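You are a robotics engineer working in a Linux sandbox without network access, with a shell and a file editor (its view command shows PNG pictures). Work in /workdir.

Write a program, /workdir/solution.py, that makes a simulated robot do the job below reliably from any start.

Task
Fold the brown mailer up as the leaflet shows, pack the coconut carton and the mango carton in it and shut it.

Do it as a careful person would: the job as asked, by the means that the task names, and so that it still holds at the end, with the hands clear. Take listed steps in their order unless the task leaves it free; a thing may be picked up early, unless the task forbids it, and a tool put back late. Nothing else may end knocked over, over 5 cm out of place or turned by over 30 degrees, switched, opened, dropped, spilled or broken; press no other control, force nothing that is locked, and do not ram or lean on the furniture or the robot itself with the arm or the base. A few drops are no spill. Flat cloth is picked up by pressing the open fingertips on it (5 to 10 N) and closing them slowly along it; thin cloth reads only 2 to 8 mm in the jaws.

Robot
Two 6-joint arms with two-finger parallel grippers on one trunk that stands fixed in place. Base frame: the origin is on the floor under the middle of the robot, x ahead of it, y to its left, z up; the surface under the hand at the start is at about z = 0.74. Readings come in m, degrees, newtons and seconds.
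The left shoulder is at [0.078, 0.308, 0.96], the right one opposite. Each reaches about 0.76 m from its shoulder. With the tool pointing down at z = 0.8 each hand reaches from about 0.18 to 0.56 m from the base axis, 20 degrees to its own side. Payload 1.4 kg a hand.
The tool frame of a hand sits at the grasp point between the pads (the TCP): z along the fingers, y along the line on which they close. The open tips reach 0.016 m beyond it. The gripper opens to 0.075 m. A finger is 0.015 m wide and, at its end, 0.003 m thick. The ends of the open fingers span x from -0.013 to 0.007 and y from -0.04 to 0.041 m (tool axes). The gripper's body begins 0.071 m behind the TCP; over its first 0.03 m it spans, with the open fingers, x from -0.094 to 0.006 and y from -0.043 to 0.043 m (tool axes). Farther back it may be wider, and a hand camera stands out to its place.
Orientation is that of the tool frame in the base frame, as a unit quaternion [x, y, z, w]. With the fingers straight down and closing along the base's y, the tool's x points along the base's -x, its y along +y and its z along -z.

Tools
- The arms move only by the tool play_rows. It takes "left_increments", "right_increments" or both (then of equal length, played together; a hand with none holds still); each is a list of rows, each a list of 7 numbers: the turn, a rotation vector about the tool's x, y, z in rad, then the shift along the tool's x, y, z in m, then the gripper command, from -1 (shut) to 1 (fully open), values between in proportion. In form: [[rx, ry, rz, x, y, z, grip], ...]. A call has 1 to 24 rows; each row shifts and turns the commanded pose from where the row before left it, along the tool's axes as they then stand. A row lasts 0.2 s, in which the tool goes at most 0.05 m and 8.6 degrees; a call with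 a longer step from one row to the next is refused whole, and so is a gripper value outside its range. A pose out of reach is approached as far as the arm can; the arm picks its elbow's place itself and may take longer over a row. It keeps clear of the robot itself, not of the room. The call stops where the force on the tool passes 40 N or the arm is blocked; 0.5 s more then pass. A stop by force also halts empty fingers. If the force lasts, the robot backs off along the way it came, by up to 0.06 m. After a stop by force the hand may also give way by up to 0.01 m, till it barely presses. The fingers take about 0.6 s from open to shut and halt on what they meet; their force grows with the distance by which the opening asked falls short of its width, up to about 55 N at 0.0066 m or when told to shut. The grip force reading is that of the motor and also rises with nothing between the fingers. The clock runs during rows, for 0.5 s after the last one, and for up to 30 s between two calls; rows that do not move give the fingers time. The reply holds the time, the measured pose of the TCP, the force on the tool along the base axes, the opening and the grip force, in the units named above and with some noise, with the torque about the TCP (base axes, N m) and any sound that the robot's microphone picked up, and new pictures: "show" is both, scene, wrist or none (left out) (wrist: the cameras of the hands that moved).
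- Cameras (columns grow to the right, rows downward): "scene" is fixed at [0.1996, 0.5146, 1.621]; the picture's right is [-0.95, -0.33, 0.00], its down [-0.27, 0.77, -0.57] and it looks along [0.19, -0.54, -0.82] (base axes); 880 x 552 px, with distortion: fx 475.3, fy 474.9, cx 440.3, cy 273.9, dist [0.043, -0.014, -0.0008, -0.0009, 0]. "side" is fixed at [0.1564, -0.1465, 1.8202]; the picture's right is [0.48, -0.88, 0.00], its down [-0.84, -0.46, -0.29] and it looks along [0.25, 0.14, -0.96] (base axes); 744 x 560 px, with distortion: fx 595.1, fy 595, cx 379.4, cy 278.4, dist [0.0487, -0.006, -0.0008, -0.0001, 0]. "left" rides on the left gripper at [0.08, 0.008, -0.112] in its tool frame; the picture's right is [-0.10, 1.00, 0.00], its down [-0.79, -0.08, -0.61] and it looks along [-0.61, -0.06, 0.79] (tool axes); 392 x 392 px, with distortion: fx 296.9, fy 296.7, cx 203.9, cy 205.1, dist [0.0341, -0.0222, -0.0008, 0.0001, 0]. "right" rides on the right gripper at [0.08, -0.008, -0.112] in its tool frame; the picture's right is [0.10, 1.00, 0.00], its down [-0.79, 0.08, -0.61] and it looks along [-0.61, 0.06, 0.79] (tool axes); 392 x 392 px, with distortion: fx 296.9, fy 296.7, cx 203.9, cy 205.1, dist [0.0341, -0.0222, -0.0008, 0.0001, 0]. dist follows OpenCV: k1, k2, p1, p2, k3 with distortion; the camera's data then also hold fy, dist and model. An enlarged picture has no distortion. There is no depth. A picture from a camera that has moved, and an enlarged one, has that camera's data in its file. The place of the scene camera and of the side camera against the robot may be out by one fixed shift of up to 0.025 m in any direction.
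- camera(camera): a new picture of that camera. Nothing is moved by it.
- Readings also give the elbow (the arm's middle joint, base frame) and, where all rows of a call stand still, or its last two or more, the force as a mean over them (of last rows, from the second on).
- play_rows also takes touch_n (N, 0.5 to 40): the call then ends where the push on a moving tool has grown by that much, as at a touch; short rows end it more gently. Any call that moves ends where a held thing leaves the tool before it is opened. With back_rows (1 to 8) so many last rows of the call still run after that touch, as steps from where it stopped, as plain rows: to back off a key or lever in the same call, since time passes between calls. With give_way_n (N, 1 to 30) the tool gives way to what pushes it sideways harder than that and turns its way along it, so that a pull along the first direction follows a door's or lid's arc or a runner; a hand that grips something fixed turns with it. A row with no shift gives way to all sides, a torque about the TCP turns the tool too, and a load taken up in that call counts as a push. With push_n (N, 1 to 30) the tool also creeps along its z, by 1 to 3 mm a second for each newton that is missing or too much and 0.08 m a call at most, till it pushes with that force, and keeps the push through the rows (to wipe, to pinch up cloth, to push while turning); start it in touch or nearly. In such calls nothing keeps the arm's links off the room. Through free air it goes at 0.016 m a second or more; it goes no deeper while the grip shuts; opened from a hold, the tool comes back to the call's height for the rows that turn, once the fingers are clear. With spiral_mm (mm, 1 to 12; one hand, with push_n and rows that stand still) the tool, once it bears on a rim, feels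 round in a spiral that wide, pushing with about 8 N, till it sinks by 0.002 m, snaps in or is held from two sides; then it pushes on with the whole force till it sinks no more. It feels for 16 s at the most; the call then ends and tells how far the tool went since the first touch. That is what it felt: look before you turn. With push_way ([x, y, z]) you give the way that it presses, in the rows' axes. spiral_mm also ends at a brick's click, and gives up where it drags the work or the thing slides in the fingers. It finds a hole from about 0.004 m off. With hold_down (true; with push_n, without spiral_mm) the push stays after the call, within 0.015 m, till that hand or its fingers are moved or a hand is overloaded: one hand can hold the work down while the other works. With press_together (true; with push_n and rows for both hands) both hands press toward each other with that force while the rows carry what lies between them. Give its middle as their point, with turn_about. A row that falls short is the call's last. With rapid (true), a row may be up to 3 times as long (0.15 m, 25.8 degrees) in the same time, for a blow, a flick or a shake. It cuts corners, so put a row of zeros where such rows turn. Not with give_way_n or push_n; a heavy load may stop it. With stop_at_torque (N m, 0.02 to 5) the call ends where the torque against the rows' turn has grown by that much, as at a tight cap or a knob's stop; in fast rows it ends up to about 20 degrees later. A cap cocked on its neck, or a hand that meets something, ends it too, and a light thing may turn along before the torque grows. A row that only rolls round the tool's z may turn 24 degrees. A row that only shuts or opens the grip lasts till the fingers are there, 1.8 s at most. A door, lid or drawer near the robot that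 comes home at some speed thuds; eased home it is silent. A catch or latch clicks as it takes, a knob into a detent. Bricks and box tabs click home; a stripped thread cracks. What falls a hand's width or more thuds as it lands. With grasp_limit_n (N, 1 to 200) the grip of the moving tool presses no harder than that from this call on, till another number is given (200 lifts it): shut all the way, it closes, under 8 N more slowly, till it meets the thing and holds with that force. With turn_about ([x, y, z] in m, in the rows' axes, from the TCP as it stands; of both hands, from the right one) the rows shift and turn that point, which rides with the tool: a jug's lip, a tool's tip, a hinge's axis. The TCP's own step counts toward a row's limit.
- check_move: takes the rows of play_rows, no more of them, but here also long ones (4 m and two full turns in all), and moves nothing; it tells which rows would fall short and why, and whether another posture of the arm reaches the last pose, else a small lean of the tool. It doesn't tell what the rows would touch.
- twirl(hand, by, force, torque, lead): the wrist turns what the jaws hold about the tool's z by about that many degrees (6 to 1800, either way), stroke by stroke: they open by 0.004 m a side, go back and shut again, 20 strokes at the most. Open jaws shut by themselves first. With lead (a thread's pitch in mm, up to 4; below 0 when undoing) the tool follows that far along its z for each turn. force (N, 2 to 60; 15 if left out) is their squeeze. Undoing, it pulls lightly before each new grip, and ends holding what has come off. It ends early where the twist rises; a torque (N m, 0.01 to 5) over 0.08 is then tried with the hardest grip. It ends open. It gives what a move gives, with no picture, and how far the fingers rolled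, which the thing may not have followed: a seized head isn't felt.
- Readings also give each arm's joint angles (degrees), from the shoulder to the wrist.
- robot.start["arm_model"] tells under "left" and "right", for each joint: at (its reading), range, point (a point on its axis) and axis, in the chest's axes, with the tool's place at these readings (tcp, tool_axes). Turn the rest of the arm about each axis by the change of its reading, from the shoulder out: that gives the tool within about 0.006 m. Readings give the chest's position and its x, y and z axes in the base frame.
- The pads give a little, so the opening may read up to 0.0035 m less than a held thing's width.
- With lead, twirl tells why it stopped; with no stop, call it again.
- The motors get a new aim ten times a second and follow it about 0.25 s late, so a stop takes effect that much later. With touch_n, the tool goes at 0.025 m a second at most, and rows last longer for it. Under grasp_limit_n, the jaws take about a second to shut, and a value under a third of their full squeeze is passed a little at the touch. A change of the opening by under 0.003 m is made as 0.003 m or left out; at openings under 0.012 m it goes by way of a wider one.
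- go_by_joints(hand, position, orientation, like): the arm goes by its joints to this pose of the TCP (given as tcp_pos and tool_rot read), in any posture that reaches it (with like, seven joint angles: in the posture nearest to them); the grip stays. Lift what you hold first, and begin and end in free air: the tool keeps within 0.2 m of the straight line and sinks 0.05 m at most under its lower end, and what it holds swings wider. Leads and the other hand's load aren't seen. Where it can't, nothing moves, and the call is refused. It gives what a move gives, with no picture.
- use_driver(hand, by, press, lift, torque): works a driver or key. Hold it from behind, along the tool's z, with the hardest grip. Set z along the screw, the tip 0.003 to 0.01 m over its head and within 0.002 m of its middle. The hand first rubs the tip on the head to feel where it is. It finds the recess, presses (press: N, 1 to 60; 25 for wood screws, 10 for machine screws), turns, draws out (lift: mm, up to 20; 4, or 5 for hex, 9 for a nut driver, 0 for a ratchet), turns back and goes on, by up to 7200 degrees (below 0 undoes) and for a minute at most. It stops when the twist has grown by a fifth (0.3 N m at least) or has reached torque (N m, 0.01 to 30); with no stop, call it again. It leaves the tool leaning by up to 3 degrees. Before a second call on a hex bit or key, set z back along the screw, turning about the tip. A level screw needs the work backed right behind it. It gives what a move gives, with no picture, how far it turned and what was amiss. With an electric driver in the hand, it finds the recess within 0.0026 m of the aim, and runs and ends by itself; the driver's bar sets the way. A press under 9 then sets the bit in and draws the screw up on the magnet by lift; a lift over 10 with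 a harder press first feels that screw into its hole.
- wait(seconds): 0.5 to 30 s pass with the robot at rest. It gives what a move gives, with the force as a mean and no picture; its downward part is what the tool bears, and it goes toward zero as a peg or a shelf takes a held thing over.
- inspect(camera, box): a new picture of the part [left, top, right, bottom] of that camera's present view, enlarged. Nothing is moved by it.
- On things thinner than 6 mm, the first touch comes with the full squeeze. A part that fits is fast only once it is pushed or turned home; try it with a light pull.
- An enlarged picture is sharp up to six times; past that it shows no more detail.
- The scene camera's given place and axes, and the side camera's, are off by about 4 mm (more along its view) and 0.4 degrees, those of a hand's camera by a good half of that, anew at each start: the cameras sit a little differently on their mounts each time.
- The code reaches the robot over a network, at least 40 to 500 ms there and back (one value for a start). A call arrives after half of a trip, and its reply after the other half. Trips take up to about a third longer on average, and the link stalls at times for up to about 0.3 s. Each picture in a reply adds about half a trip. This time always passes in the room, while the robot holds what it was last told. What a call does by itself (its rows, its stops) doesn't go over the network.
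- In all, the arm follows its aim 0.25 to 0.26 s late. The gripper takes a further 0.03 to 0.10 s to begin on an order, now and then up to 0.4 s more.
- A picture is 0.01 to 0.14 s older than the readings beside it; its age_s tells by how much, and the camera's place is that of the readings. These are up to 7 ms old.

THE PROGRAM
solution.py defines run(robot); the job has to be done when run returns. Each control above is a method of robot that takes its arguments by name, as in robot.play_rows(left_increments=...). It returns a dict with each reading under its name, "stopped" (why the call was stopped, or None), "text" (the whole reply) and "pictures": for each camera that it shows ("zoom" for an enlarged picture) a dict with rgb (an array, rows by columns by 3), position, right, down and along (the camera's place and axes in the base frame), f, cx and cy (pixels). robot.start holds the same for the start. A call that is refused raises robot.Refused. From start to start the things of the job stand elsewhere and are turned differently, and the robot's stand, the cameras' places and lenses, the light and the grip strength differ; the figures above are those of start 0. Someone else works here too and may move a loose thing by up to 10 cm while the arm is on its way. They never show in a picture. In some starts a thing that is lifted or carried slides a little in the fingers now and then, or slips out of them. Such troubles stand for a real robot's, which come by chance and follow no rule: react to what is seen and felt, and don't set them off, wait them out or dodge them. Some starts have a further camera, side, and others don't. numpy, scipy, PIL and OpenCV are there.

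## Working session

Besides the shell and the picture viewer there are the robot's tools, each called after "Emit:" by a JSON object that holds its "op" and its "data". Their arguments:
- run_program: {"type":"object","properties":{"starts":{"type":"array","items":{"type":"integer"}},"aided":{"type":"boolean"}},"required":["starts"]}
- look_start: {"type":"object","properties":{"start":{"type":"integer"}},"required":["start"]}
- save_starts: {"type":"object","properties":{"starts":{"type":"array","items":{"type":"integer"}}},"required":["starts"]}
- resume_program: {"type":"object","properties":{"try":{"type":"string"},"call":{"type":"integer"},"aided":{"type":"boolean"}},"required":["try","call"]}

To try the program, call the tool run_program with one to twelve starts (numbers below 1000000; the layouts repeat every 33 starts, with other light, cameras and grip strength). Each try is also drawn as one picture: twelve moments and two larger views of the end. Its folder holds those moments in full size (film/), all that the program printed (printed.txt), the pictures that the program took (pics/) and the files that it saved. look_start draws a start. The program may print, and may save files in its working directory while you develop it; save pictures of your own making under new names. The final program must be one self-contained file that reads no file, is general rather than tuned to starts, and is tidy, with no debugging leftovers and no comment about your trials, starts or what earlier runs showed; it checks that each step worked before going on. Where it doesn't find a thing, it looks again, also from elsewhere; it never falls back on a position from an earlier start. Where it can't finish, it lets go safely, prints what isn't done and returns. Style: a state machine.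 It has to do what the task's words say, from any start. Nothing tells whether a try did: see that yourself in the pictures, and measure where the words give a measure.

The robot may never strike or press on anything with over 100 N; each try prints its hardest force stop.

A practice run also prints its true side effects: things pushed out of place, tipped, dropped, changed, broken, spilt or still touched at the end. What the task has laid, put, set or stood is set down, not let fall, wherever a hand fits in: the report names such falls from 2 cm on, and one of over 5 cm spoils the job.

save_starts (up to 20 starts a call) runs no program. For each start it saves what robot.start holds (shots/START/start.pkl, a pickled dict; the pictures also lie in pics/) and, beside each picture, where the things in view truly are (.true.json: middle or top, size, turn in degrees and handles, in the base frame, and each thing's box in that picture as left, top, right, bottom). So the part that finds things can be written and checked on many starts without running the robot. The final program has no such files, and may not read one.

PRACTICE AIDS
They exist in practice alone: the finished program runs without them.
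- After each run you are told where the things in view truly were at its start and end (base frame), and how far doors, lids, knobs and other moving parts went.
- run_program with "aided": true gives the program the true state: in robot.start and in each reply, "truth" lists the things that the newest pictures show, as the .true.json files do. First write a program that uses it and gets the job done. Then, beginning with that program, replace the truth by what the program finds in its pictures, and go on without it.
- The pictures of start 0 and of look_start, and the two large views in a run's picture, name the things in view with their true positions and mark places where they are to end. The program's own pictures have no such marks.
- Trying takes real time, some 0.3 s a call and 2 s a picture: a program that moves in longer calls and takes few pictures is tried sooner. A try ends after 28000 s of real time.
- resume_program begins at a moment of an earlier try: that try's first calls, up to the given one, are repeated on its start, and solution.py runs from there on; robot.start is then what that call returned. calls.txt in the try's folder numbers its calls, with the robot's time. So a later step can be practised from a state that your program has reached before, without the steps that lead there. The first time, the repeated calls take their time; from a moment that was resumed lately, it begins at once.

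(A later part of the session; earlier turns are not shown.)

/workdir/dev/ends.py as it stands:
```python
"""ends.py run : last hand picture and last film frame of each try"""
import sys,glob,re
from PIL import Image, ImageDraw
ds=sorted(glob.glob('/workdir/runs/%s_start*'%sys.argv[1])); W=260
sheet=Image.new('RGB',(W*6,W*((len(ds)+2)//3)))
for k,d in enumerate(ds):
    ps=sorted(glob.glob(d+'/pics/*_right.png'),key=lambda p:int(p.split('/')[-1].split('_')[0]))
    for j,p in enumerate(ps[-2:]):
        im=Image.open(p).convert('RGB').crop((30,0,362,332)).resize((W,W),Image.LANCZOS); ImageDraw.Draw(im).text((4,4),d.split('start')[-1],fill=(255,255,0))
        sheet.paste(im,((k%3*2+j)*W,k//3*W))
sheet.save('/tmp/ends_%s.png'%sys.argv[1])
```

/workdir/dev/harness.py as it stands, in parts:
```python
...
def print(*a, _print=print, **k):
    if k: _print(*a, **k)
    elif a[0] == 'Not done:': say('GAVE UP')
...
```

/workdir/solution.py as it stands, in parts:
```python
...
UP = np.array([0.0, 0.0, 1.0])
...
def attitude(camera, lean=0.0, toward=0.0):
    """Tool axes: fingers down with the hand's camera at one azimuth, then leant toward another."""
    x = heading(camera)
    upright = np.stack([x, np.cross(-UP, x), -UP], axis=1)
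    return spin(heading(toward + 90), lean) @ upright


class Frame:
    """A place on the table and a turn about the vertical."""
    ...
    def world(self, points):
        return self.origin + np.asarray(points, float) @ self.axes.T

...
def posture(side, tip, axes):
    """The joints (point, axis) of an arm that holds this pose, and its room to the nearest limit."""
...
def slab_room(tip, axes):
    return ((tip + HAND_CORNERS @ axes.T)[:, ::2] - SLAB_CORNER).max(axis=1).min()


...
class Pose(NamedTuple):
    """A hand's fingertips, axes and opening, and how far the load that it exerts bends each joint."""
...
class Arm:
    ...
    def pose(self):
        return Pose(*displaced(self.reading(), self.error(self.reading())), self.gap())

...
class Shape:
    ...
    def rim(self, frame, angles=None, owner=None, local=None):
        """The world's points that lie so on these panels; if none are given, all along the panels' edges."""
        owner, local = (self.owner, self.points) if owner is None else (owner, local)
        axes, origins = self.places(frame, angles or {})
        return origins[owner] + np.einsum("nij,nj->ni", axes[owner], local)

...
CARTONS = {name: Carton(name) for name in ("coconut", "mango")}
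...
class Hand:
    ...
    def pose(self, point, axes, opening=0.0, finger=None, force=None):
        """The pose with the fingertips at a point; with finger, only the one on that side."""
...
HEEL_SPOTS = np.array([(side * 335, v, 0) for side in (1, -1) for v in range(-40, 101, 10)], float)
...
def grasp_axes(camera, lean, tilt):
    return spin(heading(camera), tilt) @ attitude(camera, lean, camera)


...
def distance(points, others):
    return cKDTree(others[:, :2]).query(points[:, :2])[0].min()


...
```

```bash
cd /workdir && cat > /tmp/spots.py <<'E'
import numpy as np
exec(open('/workdir/solution.py').read())
def room(side,pose): return min(posture(side,*pose[:2])[1], slab_room(*pose[:2]))
for sx in (355,378,402):
    st=Frame(sx,0,-90)
    for side in (1,-1):
        good=[]
        for x in range(340,581,40):
            for y in range(350,501,30):
                for yaw in (0,-30,30):
                    spot=Frame(x,-side*y,180+side*yaw); o=CARTONS['mango'].rim(spot)
                    fr=min(np.linalg.norm(o-st.origin,axis=1).min()-300, distance(o,st.world(HEEL_SPOTS))-22, np.linalg.norm(o-np.array([440,0,0]),axis=1).min()-265)
                    r=min(fr,2*room(side,Pose(spot.origin+8*UP,grasp_axes(spot.yaw,0,0))),room(side,Pose(spot.origin+55*UP,attitude(spot.yaw))))
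                    if r>8: good.append((round(min(r,25)-np.hypot(x-460,y-380)/20,1),x,y,yaw,round(r)))
        good.sort(reverse=True); print(sx,side,len(good),good[:8])
E
python /tmp/spots.py
```

```text
355 1 49 [(np.float64(23.5), 460, 410, 0, 30), (np.float64(22.5), 420, 410, 0, 30), (np.float64(22.0), 460, 440, 30, 32), (np.float64(22.0), 460, 440, 0, 29), (np.float64(22.0), 460, 440, -30, 29), (np.float64(21.4), 420, 440, 30, 36), (np.float64(21.4), 420, 440, 0, 36), (np.float64(21.4), 420, 440, -30, 36)]
355 -1 49 [(np.float64(23.5), 460, 410, 0, 30), (np.float64(22.5), 420, 410, 0, 30), (np.float64(22.0), 460, 440, 30, 32), (np.float64(22.0), 460, 440, 0, 29), (np.float64(22.0), 460, 440, -30, 29), (np.float64(21.4), 420, 440, 30, 36), (np.float64(21.4), 420, 440, 0, 36), (np.float64(21.4), 420, 440, -30, 36)]
378 1 49 [(np.float64(23.5), 460, 410, 0, 30), (np.float64(22.5), 420, 410, 0, 30), (np.float64(22.0), 460, 440, 30, 32), (np.float64(22.0), 460, 440, 0, 29), (np.float64(22.0), 460, 440, -30, 29), (np.float64(21.4), 420, 440, 30, 36), (np.float64(21.4), 420, 440, 0, 36), (np.float64(21.4), 420, 440, -30, 36)]
378 -1 49 [(np.float64(23.5), 460, 410, 0, 30), (np.float64(22.5), 420, 410, 0, 30), (np.float64(22.0), 460, 440, 30, 32), (np.float64(22.0), 460, 440, 0, 29), (np.float64(22.0), 460, 440, -30, 29), (np.float64(21.4), 420, 440, 30, 36), (np.float64(21.4), 420, 440, 0, 36), (np.float64(21.4), 420, 440, -30, 36)]
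402 1 49 [(np.float64(23.5), 460, 410, 0, 30), (np.float64(22.5), 420, 410, 0, 30), (np.float64(22.0), 460, 440, 30, 32), (np.float64(22.0), 460, 440, 0, 29), (np.float64(22.0), 460, 440, -30, 29), (np.float64(21.4), 420, 440, 30, 36), (np.float64(21.4), 420, 440, 0, 36), (np.float64(21.4), 420, 440, -30, 36)]
402 -1 49 [(np.float64(23.5), 460, 410, 0, 30), (np.float64(22.5), 420, 410, 0, 30), (np.float64(22.0), 460, 440, 30, 32), (np.float64(22.0), 460, 440, 0, 29), (np.float64(22.0), 460, 440, -30, 29), (np.float64(21.4), 420, 440, 30, 36), (np.float64(21.4), 420, 440, 0, 36), (np.float64(21.4), 420, 440, -30, 36)]
```

Emit:
{"op": "run_program", "data": {"starts": [127393,268914,664317,977395,463098,709616,223791,697476,897067,598058,224708,390372], "aided": false}}

```text
start 127393: the program ran to its end; ended at 1394 s after 717 calls; force stops 0; side effects: none; picture: runs/121_start127393/film.png
truly, at the start (base frame, m): brown mailer middle [0.358, 0.045, 0.741], turned -161.0 degrees; coconut carton middle [0.395, 0.316, 0.75], turned -37.0 degrees; brown mailer inside top [0.359, 0.042, 0.743], turned -161.0 degrees; mango carton middle [0.389, -0.369, 0.75], turned 75.0 degrees; brown mailer right lid wing middle [0.314, -0.154, 0.741], turned to 0.0 degrees (shut 90.0, open 0.0); brown mailer right back ear middle [0.277, -0.074, 0.741], turned to 0.0 degrees (shut 90.0, open 0.0); brown mailer lid middle [0.414, -0.12, 0.741], turned to -0.0 degrees (shut 90.0, open 0.0); brown mailer back wall middle [0.386, -0.038, 0.741], turned to -0.0 degrees (shut 90.0, open 0.0); brown mailer tuck flap middle [0.441, -0.198, 0.741], turned to -0.0 degrees (shut 90.0, open 0.0); brown mailer right outer wall middle [0.239, 0.005, 0.741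], turned to -0.0 degrees (shut 90.0, open 0.0); brown mailer right wall top middle [0.206, -0.006, 0.741], turned to -0.0 degrees (shut 90.0, open 0.0); brown mailer right inner wall middle [0.174, -0.017, 0.741], turned to -0.0 degrees (shut 90.0, open 0.0); brown mailer left lid wing middle [0.514, -0.086, 0.741], turned to 0.0 degrees (shut 90.0, open 0.0); brown mailer left back ear middle [0.494, 0.0, 0.741], turned to 0.0 degrees (shut 90.0, open 0.0); brown mailer right front ear middle [0.221, 0.09, 0.741], turned to -0.0 degrees (shut 90.0, open 0.0); brown mailer front wall middle [0.33, 0.128, 0.741], turned to 0.0 degrees (shut 90.0, open 0.0)
truly, at the end (base frame, m): brown mailer middle [0.404, 0.009, 0.741], turned -87.0 degrees; coconut carton middle [0.397, 0.012, 0.753], turned -91.0 degrees; brown mailer inside top [0.408, 0.009, 0.743], turned -87.0 degrees; mango carton middle [0.398, 0.011, 0.774], turned 94.0 degrees
truly, parts that move: brown mailer right lid wing turns from 90 (shut) to 0 (open) degrees: 0 at the start, 0 to 156.5 on the way, 92.3 at the end; brown mailer right back ear turns from 90 (shut) to 0 (open) degrees: 0 at the start, 0 to 152.2 on the way, 89.5 at the end; brown mailer lid turns from 90 (shut) to 0 (open) degrees: -0 at the start, -19.9 to 89 on the way, 88.9 at the end; brown mailer back wall turns from 90 (shut) to 0 (open) degrees: -0 at the start, -0 to 91.2 on the way, 91 at the end; brown mailer tuck flap turns from 90 (shut) to 0 (open) degrees: -0 at the start, -0.5 to 120.7 on the way, 90.7 at the end; brown mailer right outer wall turns from 90 (shut) to 0 (open) degrees: -0 at the start, -0 to 90.4 on the way, 89.6 at the end; brown mailer right wall top turns from 90 (shut) to 0 (open) degrees: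 -0 at the start, -0.1 to 98.6 on the way, 89.4 at the end; brown mailer right inner wall turns from 90 (shut) to 0 (open) degrees: -0 at the start, -0 to 104.4 on the way, 89.9 at the end

start 268914: the program ran to its end; ended at 1596 s after 726 calls; force stops 0; side effects: none; picture: runs/121_start268914/film.png
truly, at the start (base frame, m): brown mailer middle [0.491, 0.062, 0.741], turned 98.0 degrees; coconut carton middle [0.545, 0.341, 0.75], turned -139.0 degrees; brown mailer inside top [0.487, 0.062, 0.743], turned 98.0 degrees; mango carton middle [0.483, -0.339, 0.75], turned -59.0 degrees; brown mailer right inner wall middle [0.462, 0.254, 0.741], turned to 0.0 degrees (shut 90.0, open 0.0); brown mailer right wall top middle [0.467, 0.22, 0.741], turned to 0.0 degrees (shut 90.0, open 0.0); brown mailer right back ear middle [0.388, 0.163, 0.741], turned to 0.0 degrees (shut 90.0, open 0.0)
truly, at the end (base frame, m): brown mailer middle [0.372, -0.002, 0.741], turned -88.0 degrees; coconut carton middle [0.364, 0.007, 0.753], turned 90.0 degrees; brown mailer inside top [0.376, -0.002, 0.743], turned -88.0 degrees; mango carton middle [0.369, -0.002, 0.774], turned 93.0 degrees
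truly, parts that move: brown mailer right inner wall turns from 90 (shut) to 0 (open) degrees: 0 at the start, 0 to 108.9 on the way, 89.2 at the end; brown mailer right wall top turns from 90 (shut) to 0 (open) degrees: 0 at the start, 0 to 98 on the way, 90.1 at the end; brown mailer right back ear turns from 90 (shut) to 0 (open) degrees: 0 at the start, 0 to 151.5 on the way, 89.5 at the end; brown mailer right outer wall turns from 90 (shut) to 0 (open) degrees: -0 at the start, -0 to 90.4 on the way, 89.6 at the end; brown mailer right front ear turns from 90 (shut) to 0 (open) degrees: -0 at the start, -45.2 to 157.7 on the way, 89.5 at the end; brown mailer right lid wing turns from 90 (shut) to 0 (open) degrees: 0 at the start, 0 to 157.1 on the way, 92.9 at the end; brown mailer back wall turns from 90 (shut) to 0 (open) degrees: -0 at the start, -0 to 91.2 on the way, 91 at the end; brown mailer front wall turns from 90 (shut) to 0 (open) degrees: 0 at the start, 0 to 151.1 on the way, 89.3 at the end

start 664317: the program ran to its end; ended at 1332 s after 672 calls; force stops 0; side effects: none; picture: runs/121_start664317/film.png
truly, at the start (base frame, m): brown mailer middle [0.391, 0.014, 0.741], turned -106.0 degrees; coconut carton middle [0.404, 0.347, 0.75], turned -43.0 degrees; brown mailer inside top [0.395, 0.013, 0.743], turned -106.0 degrees; mango carton middle [0.472, -0.351, 0.75], turned 148.0 degrees; brown mailer right wall top middle [0.348, -0.14, 0.741], turned to 0.0 degrees (shut 90.0, open 0.0); brown mailer right inner wall middle [0.339, -0.173, 0.741], turned to 0.0 degrees (shut 90.0, open 0.0); brown mailer right outer wall middle [0.358, -0.107, 0.741], turned to -0.0 degrees (shut 90.0, open 0.0); brown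 mailer right front ear middle [0.277, -0.074, 0.741], turned to -0.0 degrees (shut 90.0, open 0.0); brown mailer left front ear middle [0.339, 0.148, 0.741], turned to -0.0 degrees (shut 90.0, open 0.0); brown mailer right back ear middle [0.444, -0.12, 0.741], turned to 0.0 degrees (shut 90.0, open 0.0); brown mailer front wall middle [0.307, 0.037, 0.741], turned to 0.0 degrees (shut 90.0, open 0.0); brown mailer left outer wall middle [0.425, 0.134, 0.741], turned to -0.0 degrees (shut 90.0, open 0.0); brown mailer left wall top middle [0.434, 0.168, 0.741], turned to 0.0 degrees (shut 90.0, open 0.0); brown mailer left inner wall middle [0.444, 0.201, 0.741], turned to 0.0 degrees (shut 90.0, open 0.0); brown mailer back wall middle [0.476, -0.01, 0.741], turned to -0.0 degrees (shut 90.0, open 0.0); brown mailer left back ear middle [0.506, 0.101, 0.741], turned to 0.0 degrees (shut 90.0, open 0.0)
truly, at the end (base frame, m): brown mailer middle [0.403, 0.0, 0.741], turned -89.0 degrees; coconut carton middle [0.396, 0.0, 0.753], turned -93.0 degrees; brown mailer inside top [0.407, 0.0, 0.743], turned -89.0 degrees; mango carton middle [0.4, 0.004, 0.774], turned -87.0 degrees
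truly, parts that move: brown mailer right wall top turns from 90 (shut) to 0 (open) degrees: 0 at the start, -0.1 to 99 on the way, 89.4 at the end; brown mailer right inner wall turns from 90 (shut) to 0 (open) degrees: 0 at the start, 0 to 101.5 on the way, 89.9 at the end; brown mailer right outer wall turns from 90 (shut) to 0 (open) degrees: -0 at the start, -0 to 90.4 on the way, 89.6 at the end; brown mailer right front ear turns from 90 (shut) to 0 (open) degrees: -0 at the start, -37.3 to 154.7 on the way, 89.5 at the end; brown mailer left front ear turns from 90 (shut) to 0 (open) degrees: -0 at the start, -36.8 to 154.7 on the way, 89.5 at the end; brown mailer right back ear turns from 90 (shut) to 0 (open) degrees: 0 at the start, 0 to 149.9 on the way, 89.5 at the end; brown mailer front wall turns from 90 (shut) to 0 (open) degrees: 0 at the start, 0 to 149 on the way, 89.3 at the end; brown mailer left outer wall turns from 90 (shut) to 0 (open) degrees: -0 at the start, -0 to 90.4 on the way, 89.6 at the end

start 977395: the program ran to its end; ended at 1705 s after 762 calls; force stops 0; side effects: none; picture: runs/121_start977395/film.png
truly, at the start (base frame, m): brown mailer middle [0.445, 0.012, 0.741], turned 143.0 degrees; coconut carton middle [0.406, 0.289, 0.75], turned 102.0 degrees; brown mailer inside top [0.443, 0.009, 0.743], turned 143.0 degrees; mango carton middle [0.489, -0.342, 0.75], turned -140.0 degrees; brown mailer right wall top middle [0.318, 0.109, 0.741], turned to -0.0 degrees (shut 90.0, open 0.0); brown mailer right outer wall middle [0.346, 0.088, 0.741], turned to -0.0 degrees (shut 90.0, open 0.0); brown mailer right inner wall middle [0.291, 0.129, 0.741], turned to -0.0 degrees (shut 90.0,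 open 0.0); brown mailer right back ear middle [0.302, 0.013, 0.741], turned to 0.0 degrees (shut 90.0, open 0.0); brown mailer right front ear middle [0.406, 0.151, 0.741], turned to -0.0 degrees (shut 90.0, open 0.0); brown mailer lid middle [0.34, -0.127, 0.741], turned to -0.0 degrees (shut 90.0, open 0.0); brown mailer tuck flap middle [0.29, -0.193, 0.741], turned to -0.0 degrees (shut 90.0, open 0.0); brown mailer back wall middle [0.392, -0.058, 0.741], turned to -0.0 degrees (shut 90.0, open 0.0); brown mailer right lid wing middle [0.256, -0.064, 0.741], turned to 0.0 degrees (shut 90.0, open 0.0); brown mailer front wall middle [0.498, 0.082, 0.741], turned to 0.0 degrees (shut 90.0, open 0.0); brown mailer left lid wing middle [0.424, -0.19, 0.741], turned to 0.0 degrees (shut 90.0, open 0.0); brown mailer left back ear middle [0.485, -0.126, 0.741], turned to 0.0 degrees (shut 90.0, open 0.0)
truly, at the end (base frame, m): brown mailer middle [0.392, 0.001, 0.741], turned -89.0 degrees; coconut carton middle [0.385, 0.002, 0.753], turned 89.0 degrees; mango carton middle [0.386, 0.003, 0.774], turned -87.0 degrees
truly, parts that move: brown mailer right wall top turns from 90 (shut) to 0 (open) degrees: -0 at the start, -0.1 to 98.3 on the way, 88.4 at the end; brown mailer right outer wall turns from 90 (shut) to 0 (open) degrees: -0 at the start, -0 to 90.4 on the way, 89.6 at the end; brown mailer right inner wall turns from 90 (shut) to 0 (open) degrees: -0 at the start, -0 to 108.9 on the way, 90.9 at the end; brown mailer right back ear turns from 90 (shut) to 0 (open) degrees: 0 at the start, 0 to 148.4 on the way, 89.5 at the end; brown mailer right front ear turns from 90 (shut) to 0 (open) degrees: -0 at the start, -38.8 to 153.4 on the way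, 89.5 at the end; brown mailer lid turns from 90 (shut) to 0 (open) degrees: -0 at the start, -20.3 to 90.3 on the way, 90.3 at the end; brown mailer tuck flap turns from 90 (shut) to 0 (open) degrees: -0 at the start, -0.6 to 121 on the way, 89.4 at the end; brown mailer back wall turns from 90 (shut) to 0 (open) degrees: -0 at the start, -0 to 91.2 on the way, 91 at the end
lay out the blank: the coconut carton isn't in the hand

start 463098: the program ran to its end; ended at 1350 s after 710 calls; force stops 0; side effects: none; picture: runs/121_start463098/film.png
truly, at the start (base frame, m): brown mailer middle [0.408, -0.022, 0.741], turned -123.0 degrees; coconut carton middle [0.403, 0.294, 0.75], turned 42.0 degrees; brown mailer inside top [0.412, -0.024, 0.743], turned -123.0 degrees; mango carton middle [0.476, -0.396, 0.75], turned 65.0 degrees; brown mailer right wall top middle [0.321, -0.156, 0.741], turned to 0.0 degrees (shut 90.0, open 0.0); brown mailer right inner wall middle [0.302, -0.185, 0.741], turned to 0.0 degrees (shut 90.0, open 0.0); brown mailer right outer wall middle [0.34, -0.127, 0.741], turned to -0.0 degrees (shut 90.0, open 0.0); brown mailer front wall middle [0.335, 0.026, 0.741], turned to 0.0 degrees (shut 90.0, open 0.0); brown mailer right front ear middle [0.273, -0.071, 0.741], turned to -0.0 degrees (shut 90.0, open 0.0); brown mailer right back ear middle [0.418, -0.166, 0.741], turned to 0.0 degrees (shut 90.0, open 0.0); brown mailer left front ear middle [0.399, 0.121, 0.741], turned to -0.0 degrees (shut 90.0, open 0.0); brown mailer back wall middle [0.482, -0.071, 0.741], turned to -0.0 degrees (shut 90.0, open 0.0); brown mailer left outer wall middle [0.477, 0.082, 0.741], turned to -0.0 degrees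 (shut 90.0, open 0.0); brown mailer right lid wing middle [0.497, -0.206, 0.741], turned to 0.0 degrees (shut 90.0, open 0.0); brown mailer left wall top middle [0.496, 0.111, 0.741], turned to 0.0 degrees (shut 90.0, open 0.0); brown mailer left inner wall middle [0.515, 0.14, 0.741], turned to 0.0 degrees (shut 90.0, open 0.0)
truly, at the end (base frame, m): brown mailer middle [0.408, -0.006, 0.741], turned -89.0 degrees; coconut carton middle [0.4, -0.004, 0.753], turned -91.0 degrees; brown mailer inside top [0.412, -0.006, 0.743], turned -89.0 degrees; mango carton middle [0.404, 0.0, 0.774], turned 92.0 degrees
truly, parts that move: brown mailer right wall top turns from 90 (shut) to 0 (open) degrees: 0 at the start, -0.1 to 98.5 on the way, 90.2 at the end; brown mailer right inner wall turns from 90 (shut) to 0 (open) degrees: 0 at the start, 0 to 108.5 on the way, 89.1 at the end; brown mailer right outer wall turns from 90 (shut) to 0 (open) degrees: -0 at the start, -0 to 90.4 on the way, 89.6 at the end; brown mailer front wall turns from 90 (shut) to 0 (open) degrees: 0 at the start, 0 to 149.4 on the way, 89.3 at the end; brown mailer right front ear turns from 90 (shut) to 0 (open) degrees: -0 at the start, -38.8 to 150.5 on the way, 89.5 at the end; brown mailer right back ear turns from 90 (shut) to 0 (open) degrees: 0 at the start, 0 to 152.3 on the way, 89.5 at the end; brown mailer left front ear turns from 90 (shut) to 0 (open) degrees: -0 at the start, -38.4 to 146.1 on the way, 89.5 at the end; brown mailer back wall turns from 90 (shut) to 0 (open) degrees: -0 at the start, -0 to 91.2 on the way, 91 at the end

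start 709616: the program ran to its end; ended at 1563 s after 764 calls; force stops 0; side effects: none; picture: runs/121_start709616/film.png
truly, at the start (base frame, m): brown mailer middle [0.5, 0.099, 0.741], turned -138.0 degrees; coconut carton middle [0.509, 0.397, 0.75], turned -109.0 degrees; brown mailer inside top [0.503, 0.096, 0.743], turned -138.0 degrees; mango carton middle [0.509, -0.285, 0.75], turned 100.0 degrees
truly, at the end (base frame, m): brown mailer middle [0.388, 0.002, 0.741], turned -89.0 degrees; coconut carton middle [0.381, 0.005, 0.753], turned 88.0 degrees; brown mailer inside top [0.392, 0.002, 0.743], turned -89.0 degrees; mango carton middle [0.385, 0.003, 0.774], turned -87.0 degrees
truly, parts that move: brown mailer front wall turns from 90 (shut) to 0 (open) degrees: 0 at the start, 0 to 150.7 on the way, 89.3 at the end; brown mailer left front ear turns from 90 (shut) to 0 (open) degrees: -0 at the start, -43.5 to 153.3 on the way, 89.5 at the end; brown mailer right front ear turns from 90 (shut) to 0 (open) degrees: -0 at the start, -43.7 to 153.7 on the way, 89.5 at the end; brown mailer left outer wall turns from 90 (shut) to 0 (open) degrees: -0 at the start, -0 to 90.4 on the way, 89.6 at the end; brown mailer left wall top turns from 90 (shut) to 0 (open) degrees: 0 at the start, -0.1 to 98 on the way, 88.8 at the end; brown mailer left inner wall turns from 90 (shut) to 0 (open) degrees: 0 at the start, 0 to 109.3 on the way, 90.6 at the end; brown mailer right outer wall turns from 90 (shut) to 0 (open) degrees: -0 at the start, -0 to 90.4 on the way, 89.6 at the end; brown mailer back wall turns from 90 (shut) to 0 (open) degrees: -0 at the start, -0 to 91.2 on the way, 91.1 at the end
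pack the mango carton: the mango carton isn't in the hand
pack the mango carton: the mango carton isn't in the hand

start 223791: the program ran to its end; ended at 1785 s after 760 calls; force stops 1, the hardest at 40 N; side effects: none; picture: runs/121_start223791/film.png
truly, at the start (base frame, m): brown mailer middle [0.315, -0.005, 0.741], turned -61.0 degrees; coconut carton middle [0.444, 0.351, 0.75], turned -17.0 degrees; brown mailer inside top [0.318, -0.003, 0.743], turned -61.0 degrees; mango carton middle [0.33, -0.445, 0.75], turned -62.0 degrees; brown mailer left back ear middle [0.336, 0.137, 0.741], turned to 0.0 degrees (shut 90.0, open 0.0); brown mailer left outer wall middle [0.255, 0.104, 0.741], turned to -0.0 degrees (shut 90.0, open 0.0); brown mailer left wall top middle [0.238, 0.135, 0.741], turned to 0.0 degrees (shut 90.0, open 0.0); brown mailer left inner wall middle [0.222, 0.165, 0.741], turned to 0.0 degrees (shut 90.0, open 0.0); brown mailer back wall middle [0.392, 0.037, 0.741], turned to -0.0 degrees (shut 90.0, open 0.0); brown mailer left lid wing middle [0.418, 0.171, 0.741], turned to 0.0 degrees (shut 90.0, open 0.0); brown mailer left front ear middle [0.184, 0.054, 0.741], turned to -0.0 degrees (shut 90.0, open 0.0); brown mailer right front ear middle [0.294, -0.148, 0.741], turned to -0.0 degrees (shut 90.0, open 0.0); brown mailer lid middle [0.468, 0.078, 0.741], turned to -0.0 degrees (shut 90.0, open 0.0); brown mailer front wall middle [0.238, -0.047, 0.741], turned to 0.0 degrees (shut 90.0, open 0.0); brown mailer right outer wall middle [0.374, -0.115, 0.741], turned to -0.0 degrees (shut 90.0, open 0.0); brown mailer right wall top middle [0.391, -0.146, 0.741], turned to 0.0 degrees (shut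 90.0, open 0.0)
truly, at the end (base frame, m): brown mailer middle [0.366, 0.008, 0.741], turned -87.0 degrees; coconut carton middle [0.361, 0.009, 0.753], turned -89.0 degrees; brown mailer inside top [0.37, 0.008, 0.743], turned -87.0 degrees; mango carton middle [0.363, 0.011, 0.774], turned 94.0 degrees
truly, parts that move: brown mailer left back ear turns from 90 (shut) to 0 (open) degrees: 0 at the start, 0 to 148.1 on the way, 89.5 at the end; brown mailer left outer wall turns from 90 (shut) to 0 (open) degrees: -0 at the start, -0 to 90.5 on the way, 89.6 at the end; brown mailer left wall top turns from 90 (shut) to 0 (open) degrees: 0 at the start, -0.1 to 97.9 on the way, 90.4 at the end; brown mailer left inner wall turns from 90 (shut) to 0 (open) degrees: 0 at the start, 0 to 110.6 on the way, 88.9 at the end; brown mailer back wall turns from 90 (shut) to 0 (open) degrees: -0 at the start, -0 to 91.2 on the way, 91 at the end; brown mailer left lid wing turns from 90 (shut) to 0 (open) degrees: 0 at the start, 0 to 158.2 on the way, 93.8 at the end; brown mailer left front ear turns from 90 (shut) to 0 (open) degrees: -0 at the start, -47 to 151.2 on the way, 89.5 at the end; brown mailer right front ear turns from 90 (shut) to 0 (open) degrees: -0 at the start, -47 to 151.9 on the way, 89.5 at the end
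bend the front wall: stopped in row 8 (left hand): the force on the tool passed its limit at 40 N

start 697476: the program ran to its end; ended at 1543 s after 739 calls; force stops 0; side effects: none; picture: runs/121_start697476/film.png
truly, at the start (base frame, m): brown mailer middle [0.45, 0.111, 0.741], turned -179.0 degrees; coconut carton middle [0.434, 0.392, 0.75], turned 65.0 degrees; brown mailer inside top [0.45, 0.107, 0.743], turned -179.0 degrees; mango carton middle [0.397, -0.295, 0.75], turned -126.0 degrees; brown mailer right front ear middle [0.334, 0.196, 0.741], turned to -0.0 degrees (shut 90.0, open 0.0); brown mailer right outer wall middle [0.325, 0.109, 0.741], turned to -0.0 degrees (shut 90.0, open 0.0); brown mailer right wall top middle [0.29, 0.108, 0.741], turned to 0.0 degrees (shut 90.0, open 0.0); brown mailer front wall middle [0.449, 0.199, 0.741], turned to 0.0 degrees (shut 90.0, open 0.0); brown mailer right inner wall middle [0.256, 0.108, 0.741], turned to 0.0 degrees (shut 90.0, open 0.0); brown mailer right back ear middle [0.336, 0.023, 0.741], turned to 0.0 degrees (shut 90.0, open 0.0); brown mailer left front ear middle [0.564, 0.199, 0.741], turned to -0.0 degrees (shut 90.0, open 0.0); brown mailer back wall middle [0.451, 0.023, 0.741], turned to -0.0 degrees (shut 90.0, open 0.0); brown mailer left outer wall middle [0.575, 0.113, 0.741], turned to -0.0 degrees (shut 90.0, open 0.0); brown mailer right lid wing middle [0.347, -0.065, 0.741], turned to 0.0 degrees (shut 90.0, open 0.0); brown mailer tuck flap middle [0.454, -0.146, 0.741], turned to -0.0 degrees (shut 90.0, open 0.0); brown mailer left wall top middle [0.61, 0.114, 0.741], turned to 0.0 degrees (shut 90.0, open 0.0)
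truly, at the end (base frame, m): brown mailer middle [0.406, -0.001, 0.741], turned -89.0 degrees; coconut carton middle [0.4, -0.002, 0.753], turned -94.0 degrees; brown mailer inside top [0.41, -0.001, 0.743], turned -89.0 degrees; mango carton middle [0.401, 0.002, 0.774], turned -88.0 degrees
truly, parts that move: brown mailer right front ear turns from 90 (shut) to 0 (open) degrees: -0 at the start, -54.7 to 153.8 on the way, 89.5 at the end; brown mailer right outer wall turns from 90 (shut) to 0 (open) degrees: -0 at the start, -0 to 90.4 on the way, 89.6 at the end; brown mailer right wall top turns from 90 (shut) to 0 (open) degrees: 0 at the start, -0.1 to 98.3 on the way, 88.5 at the end; brown mailer front wall turns from 90 (shut) to 0 (open) degrees: 0 at the start, 0 to 153.8 on the way, 89.3 at the end; brown mailer right inner wall turns from 90 (shut) to 0 (open) degrees: 0 at the start, 0 to 109.1 on the way, 90.9 at the end; brown mailer right back ear turns from 90 (shut) to 0 (open) degrees: 0 at the start, 0 to 152 on the way, 89.5 at the end; brown mailer left front ear turns from 90 (shut) to 0 (open) degrees: -0 at the start, -54.7 to 153.5 on the way, 89.5 at the end; brown mailer back wall turns from 90 (shut) to 0 (open) degrees: -0 at the start, -0 to 91.2 on the way, 91 at the end

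start 897067: the program ran to its end; ended at 1743 s after 770 calls; force stops 0; side effects: none; picture: runs/121_start897067/film.png
truly, at the start (base frame, m): brown mailer middle [0.379, 0.0, 0.741], turned 139.0 degrees; coconut carton middle [0.505, 0.393, 0.75], turned -143.0 degrees; brown mailer inside top [0.376, -0.003, 0.743], turned 139.0 degrees; mango carton middle [0.468, -0.224, 0.75], turned 41.0 degrees; brown mailer right front ear middle [0.35, 0.141, 0.741], turned to -0.0 degrees (shut 90.0, open 0.0); brown mailer right wall top middle [0.259, 0.106, 0.741], turned to 0.0 degrees (shut 90.0, open 0.0); brown mailer right inner wall middle [0.233, 0.129, 0.741], turned to 0.0 degrees (shut 90.0, open 0.0); brown mailer right outer wall middle [0.285, 0.083, 0.741], turned to -0.0 degrees (shut 90.0, open 0.0); brown mailer right back ear middle [0.235, 0.011, 0.741], turned to 0.0 degrees (shut 90.0, open 0.0); brown mailer front wall middle [0.437, 0.066, 0.741], turned to 0.0 degrees (shut 90.0, open 0.0); brown mailer back wall middle [0.321, -0.066, 0.741], turned to -0.0 degrees (shut 90.0, open 0.0); brown mailer left lid wing middle [0.342, -0.2, 0.741], turned to 0.0 degrees (shut 90.0, open 0.0); brown mailer tuck flap middle [0.209, -0.193, 0.741], turned to -0.0 degrees (shut 90.0, open 0.0); brown mailer right lid wing middle [0.184, -0.061, 0.741], turned to 0.0 degrees (shut 90.0, open 0.0); brown mailer left front ear middle [0.522, -0.011, 0.741], turned to -0.0 degrees (shut 90.0, open 0.0); brown mailer lid middle [0.264, -0.131, 0.741], turned to -0.0 degrees (shut 90.0, open 0.0)
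truly, at the end (base frame, m): brown mailer middle [0.371, 0.001, 0.741], turned -93.0 degrees; coconut carton middle [0.365, 0.002, 0.753], turned 84.0 degrees; brown mailer inside top [0.375, 0.001, 0.743], turned -93.0 degrees; mango carton middle [0.37, -0.004, 0.774], turned 88.0 degrees
truly, parts that move: brown mailer right front ear turns from 90 (shut) to 0 (open) degrees: -0 at the start, -53.1 to 157.6 on the way, 89.5 at the end; brown mailer right wall top turns from 90 (shut) to 0 (open) degrees: 0 at the start, -0.1 to 98.2 on the way, 89.3 at the end; brown mailer right inner wall turns from 90 (shut) to 0 (open) degrees: 0 at the start, 0 to 110.5 on the way, 90.1 at the end; brown mailer right outer wall turns from 90 (shut) to 0 (open) degrees: -0 at the start, -0 to 90.5 on the way, 89.6 at the end; brown mailer right back ear turns from 90 (shut) to 0 (open) degrees: 0 at the start, 0 to 152.6 on the way, 89.5 at the end; brown mailer front wall turns from 90 (shut) to 0 (open) degrees: 0 at the start, 0 to 153.3 on the way, 89.3 at the end; brown mailer back wall turns from 90 (shut) to 0 (open) degrees: -0 at the start, -0 to 91.2 on the way, 91 at the end; brown mailer left lid wing turns from 90 (shut) to 0 (open) degrees: 0 at the start, 0 to 157.3 on the way, 93.1 at the end

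start 598058: the program ran to its end; ended at 1410 s after 659 calls; force stops 0; side effects: none; picture: runs/121_start598058/film.png
truly, at the start (base frame, m): brown mailer middle [0.347, -0.007, 0.741], turned -97.0 degrees; coconut carton middle [0.411, 0.362, 0.75], turned -127.0 degrees; brown mailer inside top [0.351, -0.007, 0.743], turned -97.0 degrees; mango carton middle [0.432, -0.413, 0.75], turned 156.0 degrees; brown mailer right inner wall middle [0.325, -0.2, 0.741], turned to 0.0 degrees (shut 90.0, open 0.0); brown mailer right wall top middle [0.329, -0.166, 0.741], turned to 0.0 degrees (shut 90.0, open 0.0); brown mailer right outer wall middle [0.333, -0.131, 0.741], turned to -0.0 degrees (shut 90.0, open 0.0); brown mailer right back ear middle [0.42, -0.131, 0.741], turned to 0.0 degrees (shut 90.0, open 0.0); brown mailer left outer wall middle [0.361, 0.117, 0.741], turned to -0.0 degrees (shut 90.0, open 0.0); brown mailer left front ear middle [0.274, 0.117, 0.741], turned to -0.0 degrees (shut 90.0, open 0.0); brown mailer left wall top middle [0.365, 0.152, 0.741], turned to 0.0 degrees (shut 90.0, open 0.0); brown mailer right front ear middle [0.248, -0.111, 0.741], turned to -0.0 degrees (shut 90.0, open 0.0); brown mailer left inner wall middle [0.369, 0.186, 0.741], turned to 0.0 degrees (shut 90.0, open 0.0); brown mailer front wall middle [0.26, 0.003, 0.741], turned to 0.0 degrees (shut 90.0, open 0.0); brown mailer left back ear middle [0.446, 0.097, 0.741], turned to 0.0 degrees (shut 90.0, open 0.0); brown mailer right lid wing middle [0.509, -0.131, 0.741], turned to 0.0 degrees (shut 90.0, open 0.0)
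truly, at the end (base frame, m): brown mailer middle [0.414, 0.0, 0.741], turned -88.0 degrees; coconut carton middle [0.407, 0.002, 0.753], turned 88.0 degrees; brown mailer inside top [0.418, 0.0, 0.743], turned -88.0 degrees; mango carton middle [0.408, 0.002, 0.774], turned -86.0 degrees
truly, parts that move: brown mailer right inner wall turns from 90 (shut) to 0 (open) degrees: 0 at the start, 0 to 109.3 on the way, 89.8 at the end; brown mailer right wall top turns from 90 (shut) to 0 (open) degrees: 0 at the start, -0.1 to 98.5 on the way, 89.6 at the end; brown mailer right outer wall turns from 90 (shut) to 0 (open) degrees: -0 at the start, -0 to 90.4 on the way, 89.6 at the end; brown mailer right back ear turns from 90 (shut) to 0 (open) degrees: 0 at the start, 0 to 148.2 on the way, 89.5 at the end; brown mailer left outer wall turns from 90 (shut) to 0 (open) degrees: -0 at the start, -0 to 90.4 on the way, 89.6 at the end; brown mailer left front ear turns from 90 (shut) to 0 (open) degrees: -0 at the start, -48.4 to 151.5 on the way, 89.5 at the end; brown mailer left wall top turns from 90 (shut) to 0 (open) degrees: 0 at the start, -0.1 to 98.4 on the way, 89.4 at the end; brown mailer right front ear turns from 90 (shut) to 0 (open) degrees: -0 at the start, -48.5 to 152.9 on the way, 89.5 at the end

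start 224708: the program ran to its end; ended at 1562 s after 741 calls; force stops 0; side effects: none; picture: runs/121_start224708/film.png
truly, at the start (base frame, m): brown mailer middle [0.304, 0.026, 0.741], turned -53.0 degrees; coconut carton middle [0.354, 0.368, 0.75], turned -52.0 degrees; brown mailer inside top [0.307, 0.028, 0.743], turned -53.0 degrees; mango carton middle [0.318, -0.323, 0.75], turned -117.0 degrees; brown mailer right front ear middle [0.304, -0.118, 0.741], turned to -0.0 degrees (shut 90.0, open 0.0); brown mailer right outer wall middle [0.379, -0.074, 0.741], turned to -0.0 degrees (shut 90.0, open 0.0); brown mailer right wall top middle [0.4, -0.102, 0.741], turned to 0.0 degrees (shut 90.0, open 0.0); brown mailer left back ear middle [0.304, 0.17, 0.741], turned to 0.0 degrees (shut 90.0, open 0.0); brown mailer right inner wall middle [0.421, -0.129, 0.741], turned to 0.0 degrees (shut 90.0, open 0.0); brown mailer front wall middle [0.234, -0.027, 0.741], turned to 0.0 degrees (shut 90.0, open 0.0); brown mailer left outer wall middle [0.229, 0.126, 0.741], turned to -0.0 degrees (shut 90.0, open 0.0); brown mailer left wall top middle [0.208, 0.154, 0.741], turned to 0.0 degrees (shut 90.0, open 0.0); brown mailer left lid wing middle [0.381, 0.215, 0.741], turned to 0.0 degrees (shut 90.0, open 0.0); brown mailer back wall middle [0.375, 0.079, 0.741], turned to -0.0 degrees (shut 90.0, open 0.0); brown mailer left inner wall middle [0.187, 0.181, 0.741], turned to 0.0 degrees (shut 90.0, open 0.0); brown mailer right back ear middle [0.443, -0.014, 0.741], turned to 0.0 degrees (shut 90.0, open 0.0)
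truly, at the end (base frame, m): brown mailer middle [0.376, -0.007, 0.741], turned -88.0 degrees; coconut carton middle [0.371, -0.006, 0.753], turned -89.0 degrees; brown mailer inside top [0.38, -0.007, 0.743], turned -88.0 degrees; mango carton middle [0.37, -0.006, 0.774], turned -86.0 degrees
truly, parts that move: brown mailer right front ear turns from 90 (shut) to 0 (open) degrees: -0 at the start, -44.1 to 154.4 on the way, 89.5 at the end; brown mailer right outer wall turns from 90 (shut) to 0 (open) degrees: -0 at the start, -0 to 90.4 on the way, 89.6 at the end; brown mailer right wall top turns from 90 (shut) to 0 (open) degrees: 0 at the start, -0.1 to 99.4 on the way, 86.5 at the end; brown mailer left back ear turns from 90 (shut) to 0 (open) degrees: 0 at the start, 0 to 150.9 on the way, 89.5 at the end; brown mailer right inner wall turns from 90 (shut) to 0 (open) degrees: 0 at the start, 0 to 110.2 on the way, 92.8 at the end; brown mailer front wall turns from 90 (shut) to 0 (open) degrees: 0 at the start, 0 to 150.8 on the way, 89.3 at the end; brown mailer left outer wall turns from 90 (shut) to 0 (open) degrees: -0 at the start, -0 to 90.4 on the way, 89.6 at the end; brown mailer left wall top turns from 90 (shut) to 0 (open) degrees: 0 at the start, -0.1 to 98.6 on the way, 90.8 at the end
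lay out the blank: the coconut carton isn't in the hand
pack the coconut carton: the coconut carton isn't in the hand

start 390372: the program ran to its end; ended at 1394 s after 685 calls; force stops 0; side effects: none; picture: runs/121_start390372/film.png
truly, at the start (base frame, m): brown mailer middle [0.457, -0.008, 0.741], turned -36.0 degrees; coconut carton middle [0.318, 0.358, 0.75], turned 64.0 degrees; brown mailer inside top [0.46, -0.005, 0.743], turned -36.0 degrees; mango carton middle [0.378, -0.278, 0.75], turned 22.0 degrees; brown mailer left inner wall middle [0.3, 0.106, 0.741], turned to 0.0 degrees (shut 90.0, open 0.0); brown mailer left wall top middle [0.328, 0.086, 0.741], turned to 0.0 degrees (shut 90.0, open 0.0); brown mailer front wall middle [0.406, -0.079, 0.741], turned to 0.0 degrees (shut 90.0, open 0.0); brown mailer left front ear middle [0.313, -0.011, 0.741], turned to -0.0 degrees (shut 90.0, open 0.0); brown mailer left outer wall middle [0.356, 0.065, 0.741], turned to -0.0 degrees (shut 90.0, open 0.0); brown mailer left back ear middle [0.415, 0.13, 0.741], turned to 0.0 degrees (shut 90.0, open 0.0); brown mailer right front ear middle [0.5, -0.145, 0.741], turned to -0.0 degrees (shut 90.0, open 0.0); brown mailer left lid wing middle [0.474, 0.195, 0.741], turned to 0.0 degrees (shut 90.0, open 0.0); brown mailer back wall middle [0.509, 0.064, 0.741], turned to -0.0 degrees (shut 90.0, open 0.0); brown mailer right outer wall middle [0.559, -0.081, 0.741], turned to -0.0 degrees (shut 90.0, open 0.0); brown mailer right wall top middle [0.587, -0.101, 0.741], turned to 0.0 degrees (shut 90.0, open 0.0); brown mailer lid middle [0.559, 0.134, 0.741], turned to -0.0 degrees (shut 90.0, open 0.0)
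truly, at the end (base frame, m): brown mailer middle [0.394, 0.006, 0.741], turned -85.0 degrees; coconut carton middle [0.391, 0.006, 0.753], turned -86.0 degrees; brown mailer inside top [0.398, 0.007, 0.743], turned -85.0 degrees; mango carton middle [0.387, 0.007, 0.774], turned 98.0 degrees
truly, parts that move: brown mailer left inner wall turns from 90 (shut) to 0 (open) degrees: 0 at the start, 0 to 101.2 on the way, 89.2 at the end; brown mailer left wall top turns from 90 (shut) to 0 (open) degrees: 0 at the start, 0 to 98 on the way, 90.1 at the end; brown mailer front wall turns from 90 (shut) to 0 (open) degrees: 0 at the start, -0.1 to 149.4 on the way, 89.3 at the end; brown mailer left front ear turns from 90 (shut) to 0 (open) degrees: -0 at the start, -38.2 to 155.9 on the way, 89.5 at the end; brown mailer left outer wall turns from 90 (shut) to 0 (open) degrees: -0 at the start, -0 to 90.4 on the way, 89.6 at the end; brown mailer left back ear turns from 90 (shut) to 0 (open) degrees: 0 at the start, 0 to 148.5 on the way, 89.5 at the end; brown mailer right front ear turns from 90 (shut) to 0 (open) degrees: -0 at the start, -38.6 to 152.9 on the way, 89.5 at the end; brown mailer left lid wing turns from 90 (shut) to 0 (open) degrees: 0 at the start, 0 to 156.5 on the way, 92.6 at the end
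```

```bash
cd /workdir && python dev/ends.py 121 && for d in runs/121_*; do echo "== $d"; cat $d/printed.txt | tail -5; done; cp solution.py /tmp/solution_121.py; rm -rf /tmp/src_121; cp -r src /tmp/src_121
```

```text
== runs/121_start127393
== runs/121_start223791
bend the front wall: stopped in row 8 (left hand): the force on the tool passed its limit at 40 N 
== runs/121_start224708
lay out the blank: the coconut carton isn't in the hand
pack the coconut carton: the coconut carton isn't in the hand
== runs/121_start268914
== runs/121_start390372
== runs/121_start463098
== runs/121_start598058
== runs/121_start664317
== runs/121_start697476
== runs/121_start709616
pack the mango carton: the mango carton isn't in the hand
pack the mango carton: the mango carton isn't in the hand
== runs/121_start897067
== runs/121_start977395
lay out the blank: the coconut carton isn't in the hand
```

View /tmp/ends_121.png

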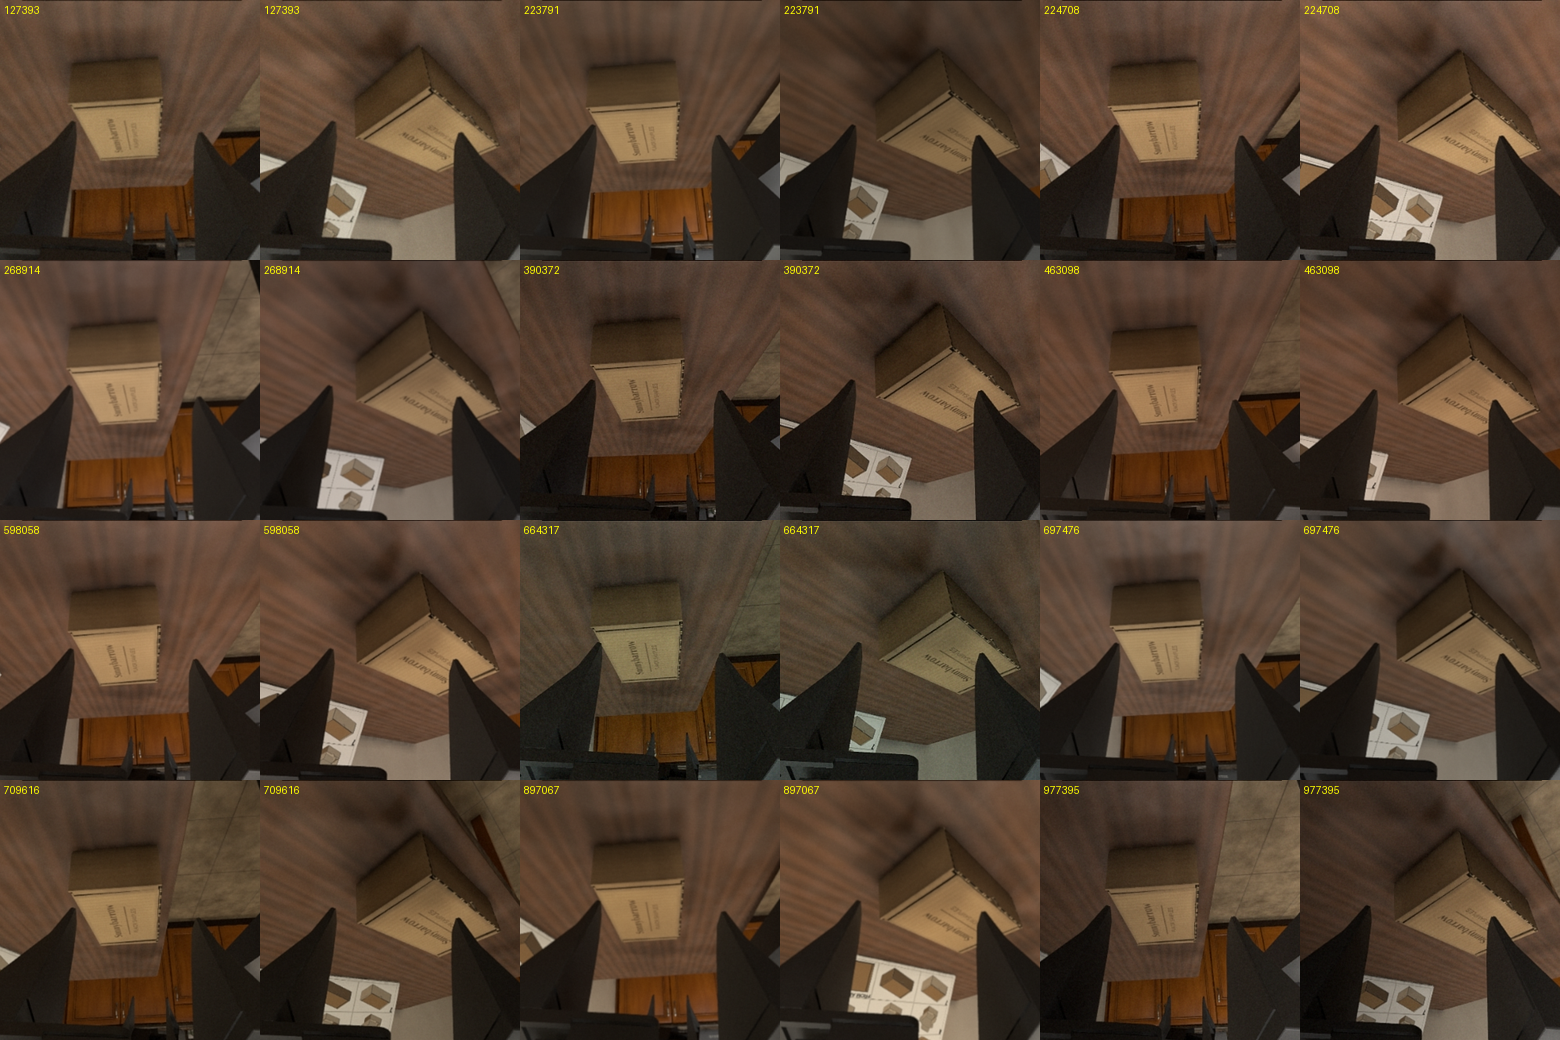

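```bash
cd /workdir && ls runs/121_start709616 | head; head -5 runs/121_start709616/calls.txt | cut -c1-300; for s in 709616 224708 977395; do echo == $s; grep -n -i -E "left the|slip|thud|grasp_limit|leaves" runs/121_start$s/calls.txt | cut -c1-260 | head -30; done
```

```text
calls.txt
film
film.png
pics
printed.txt
solution.py
1 4.3 s play_rows
2 8.2 s play_rows
3 8.3 s camera
4 14.6 s play_rows
5 16.1 s play_rows
== 709616
== 224708
== 977395
```

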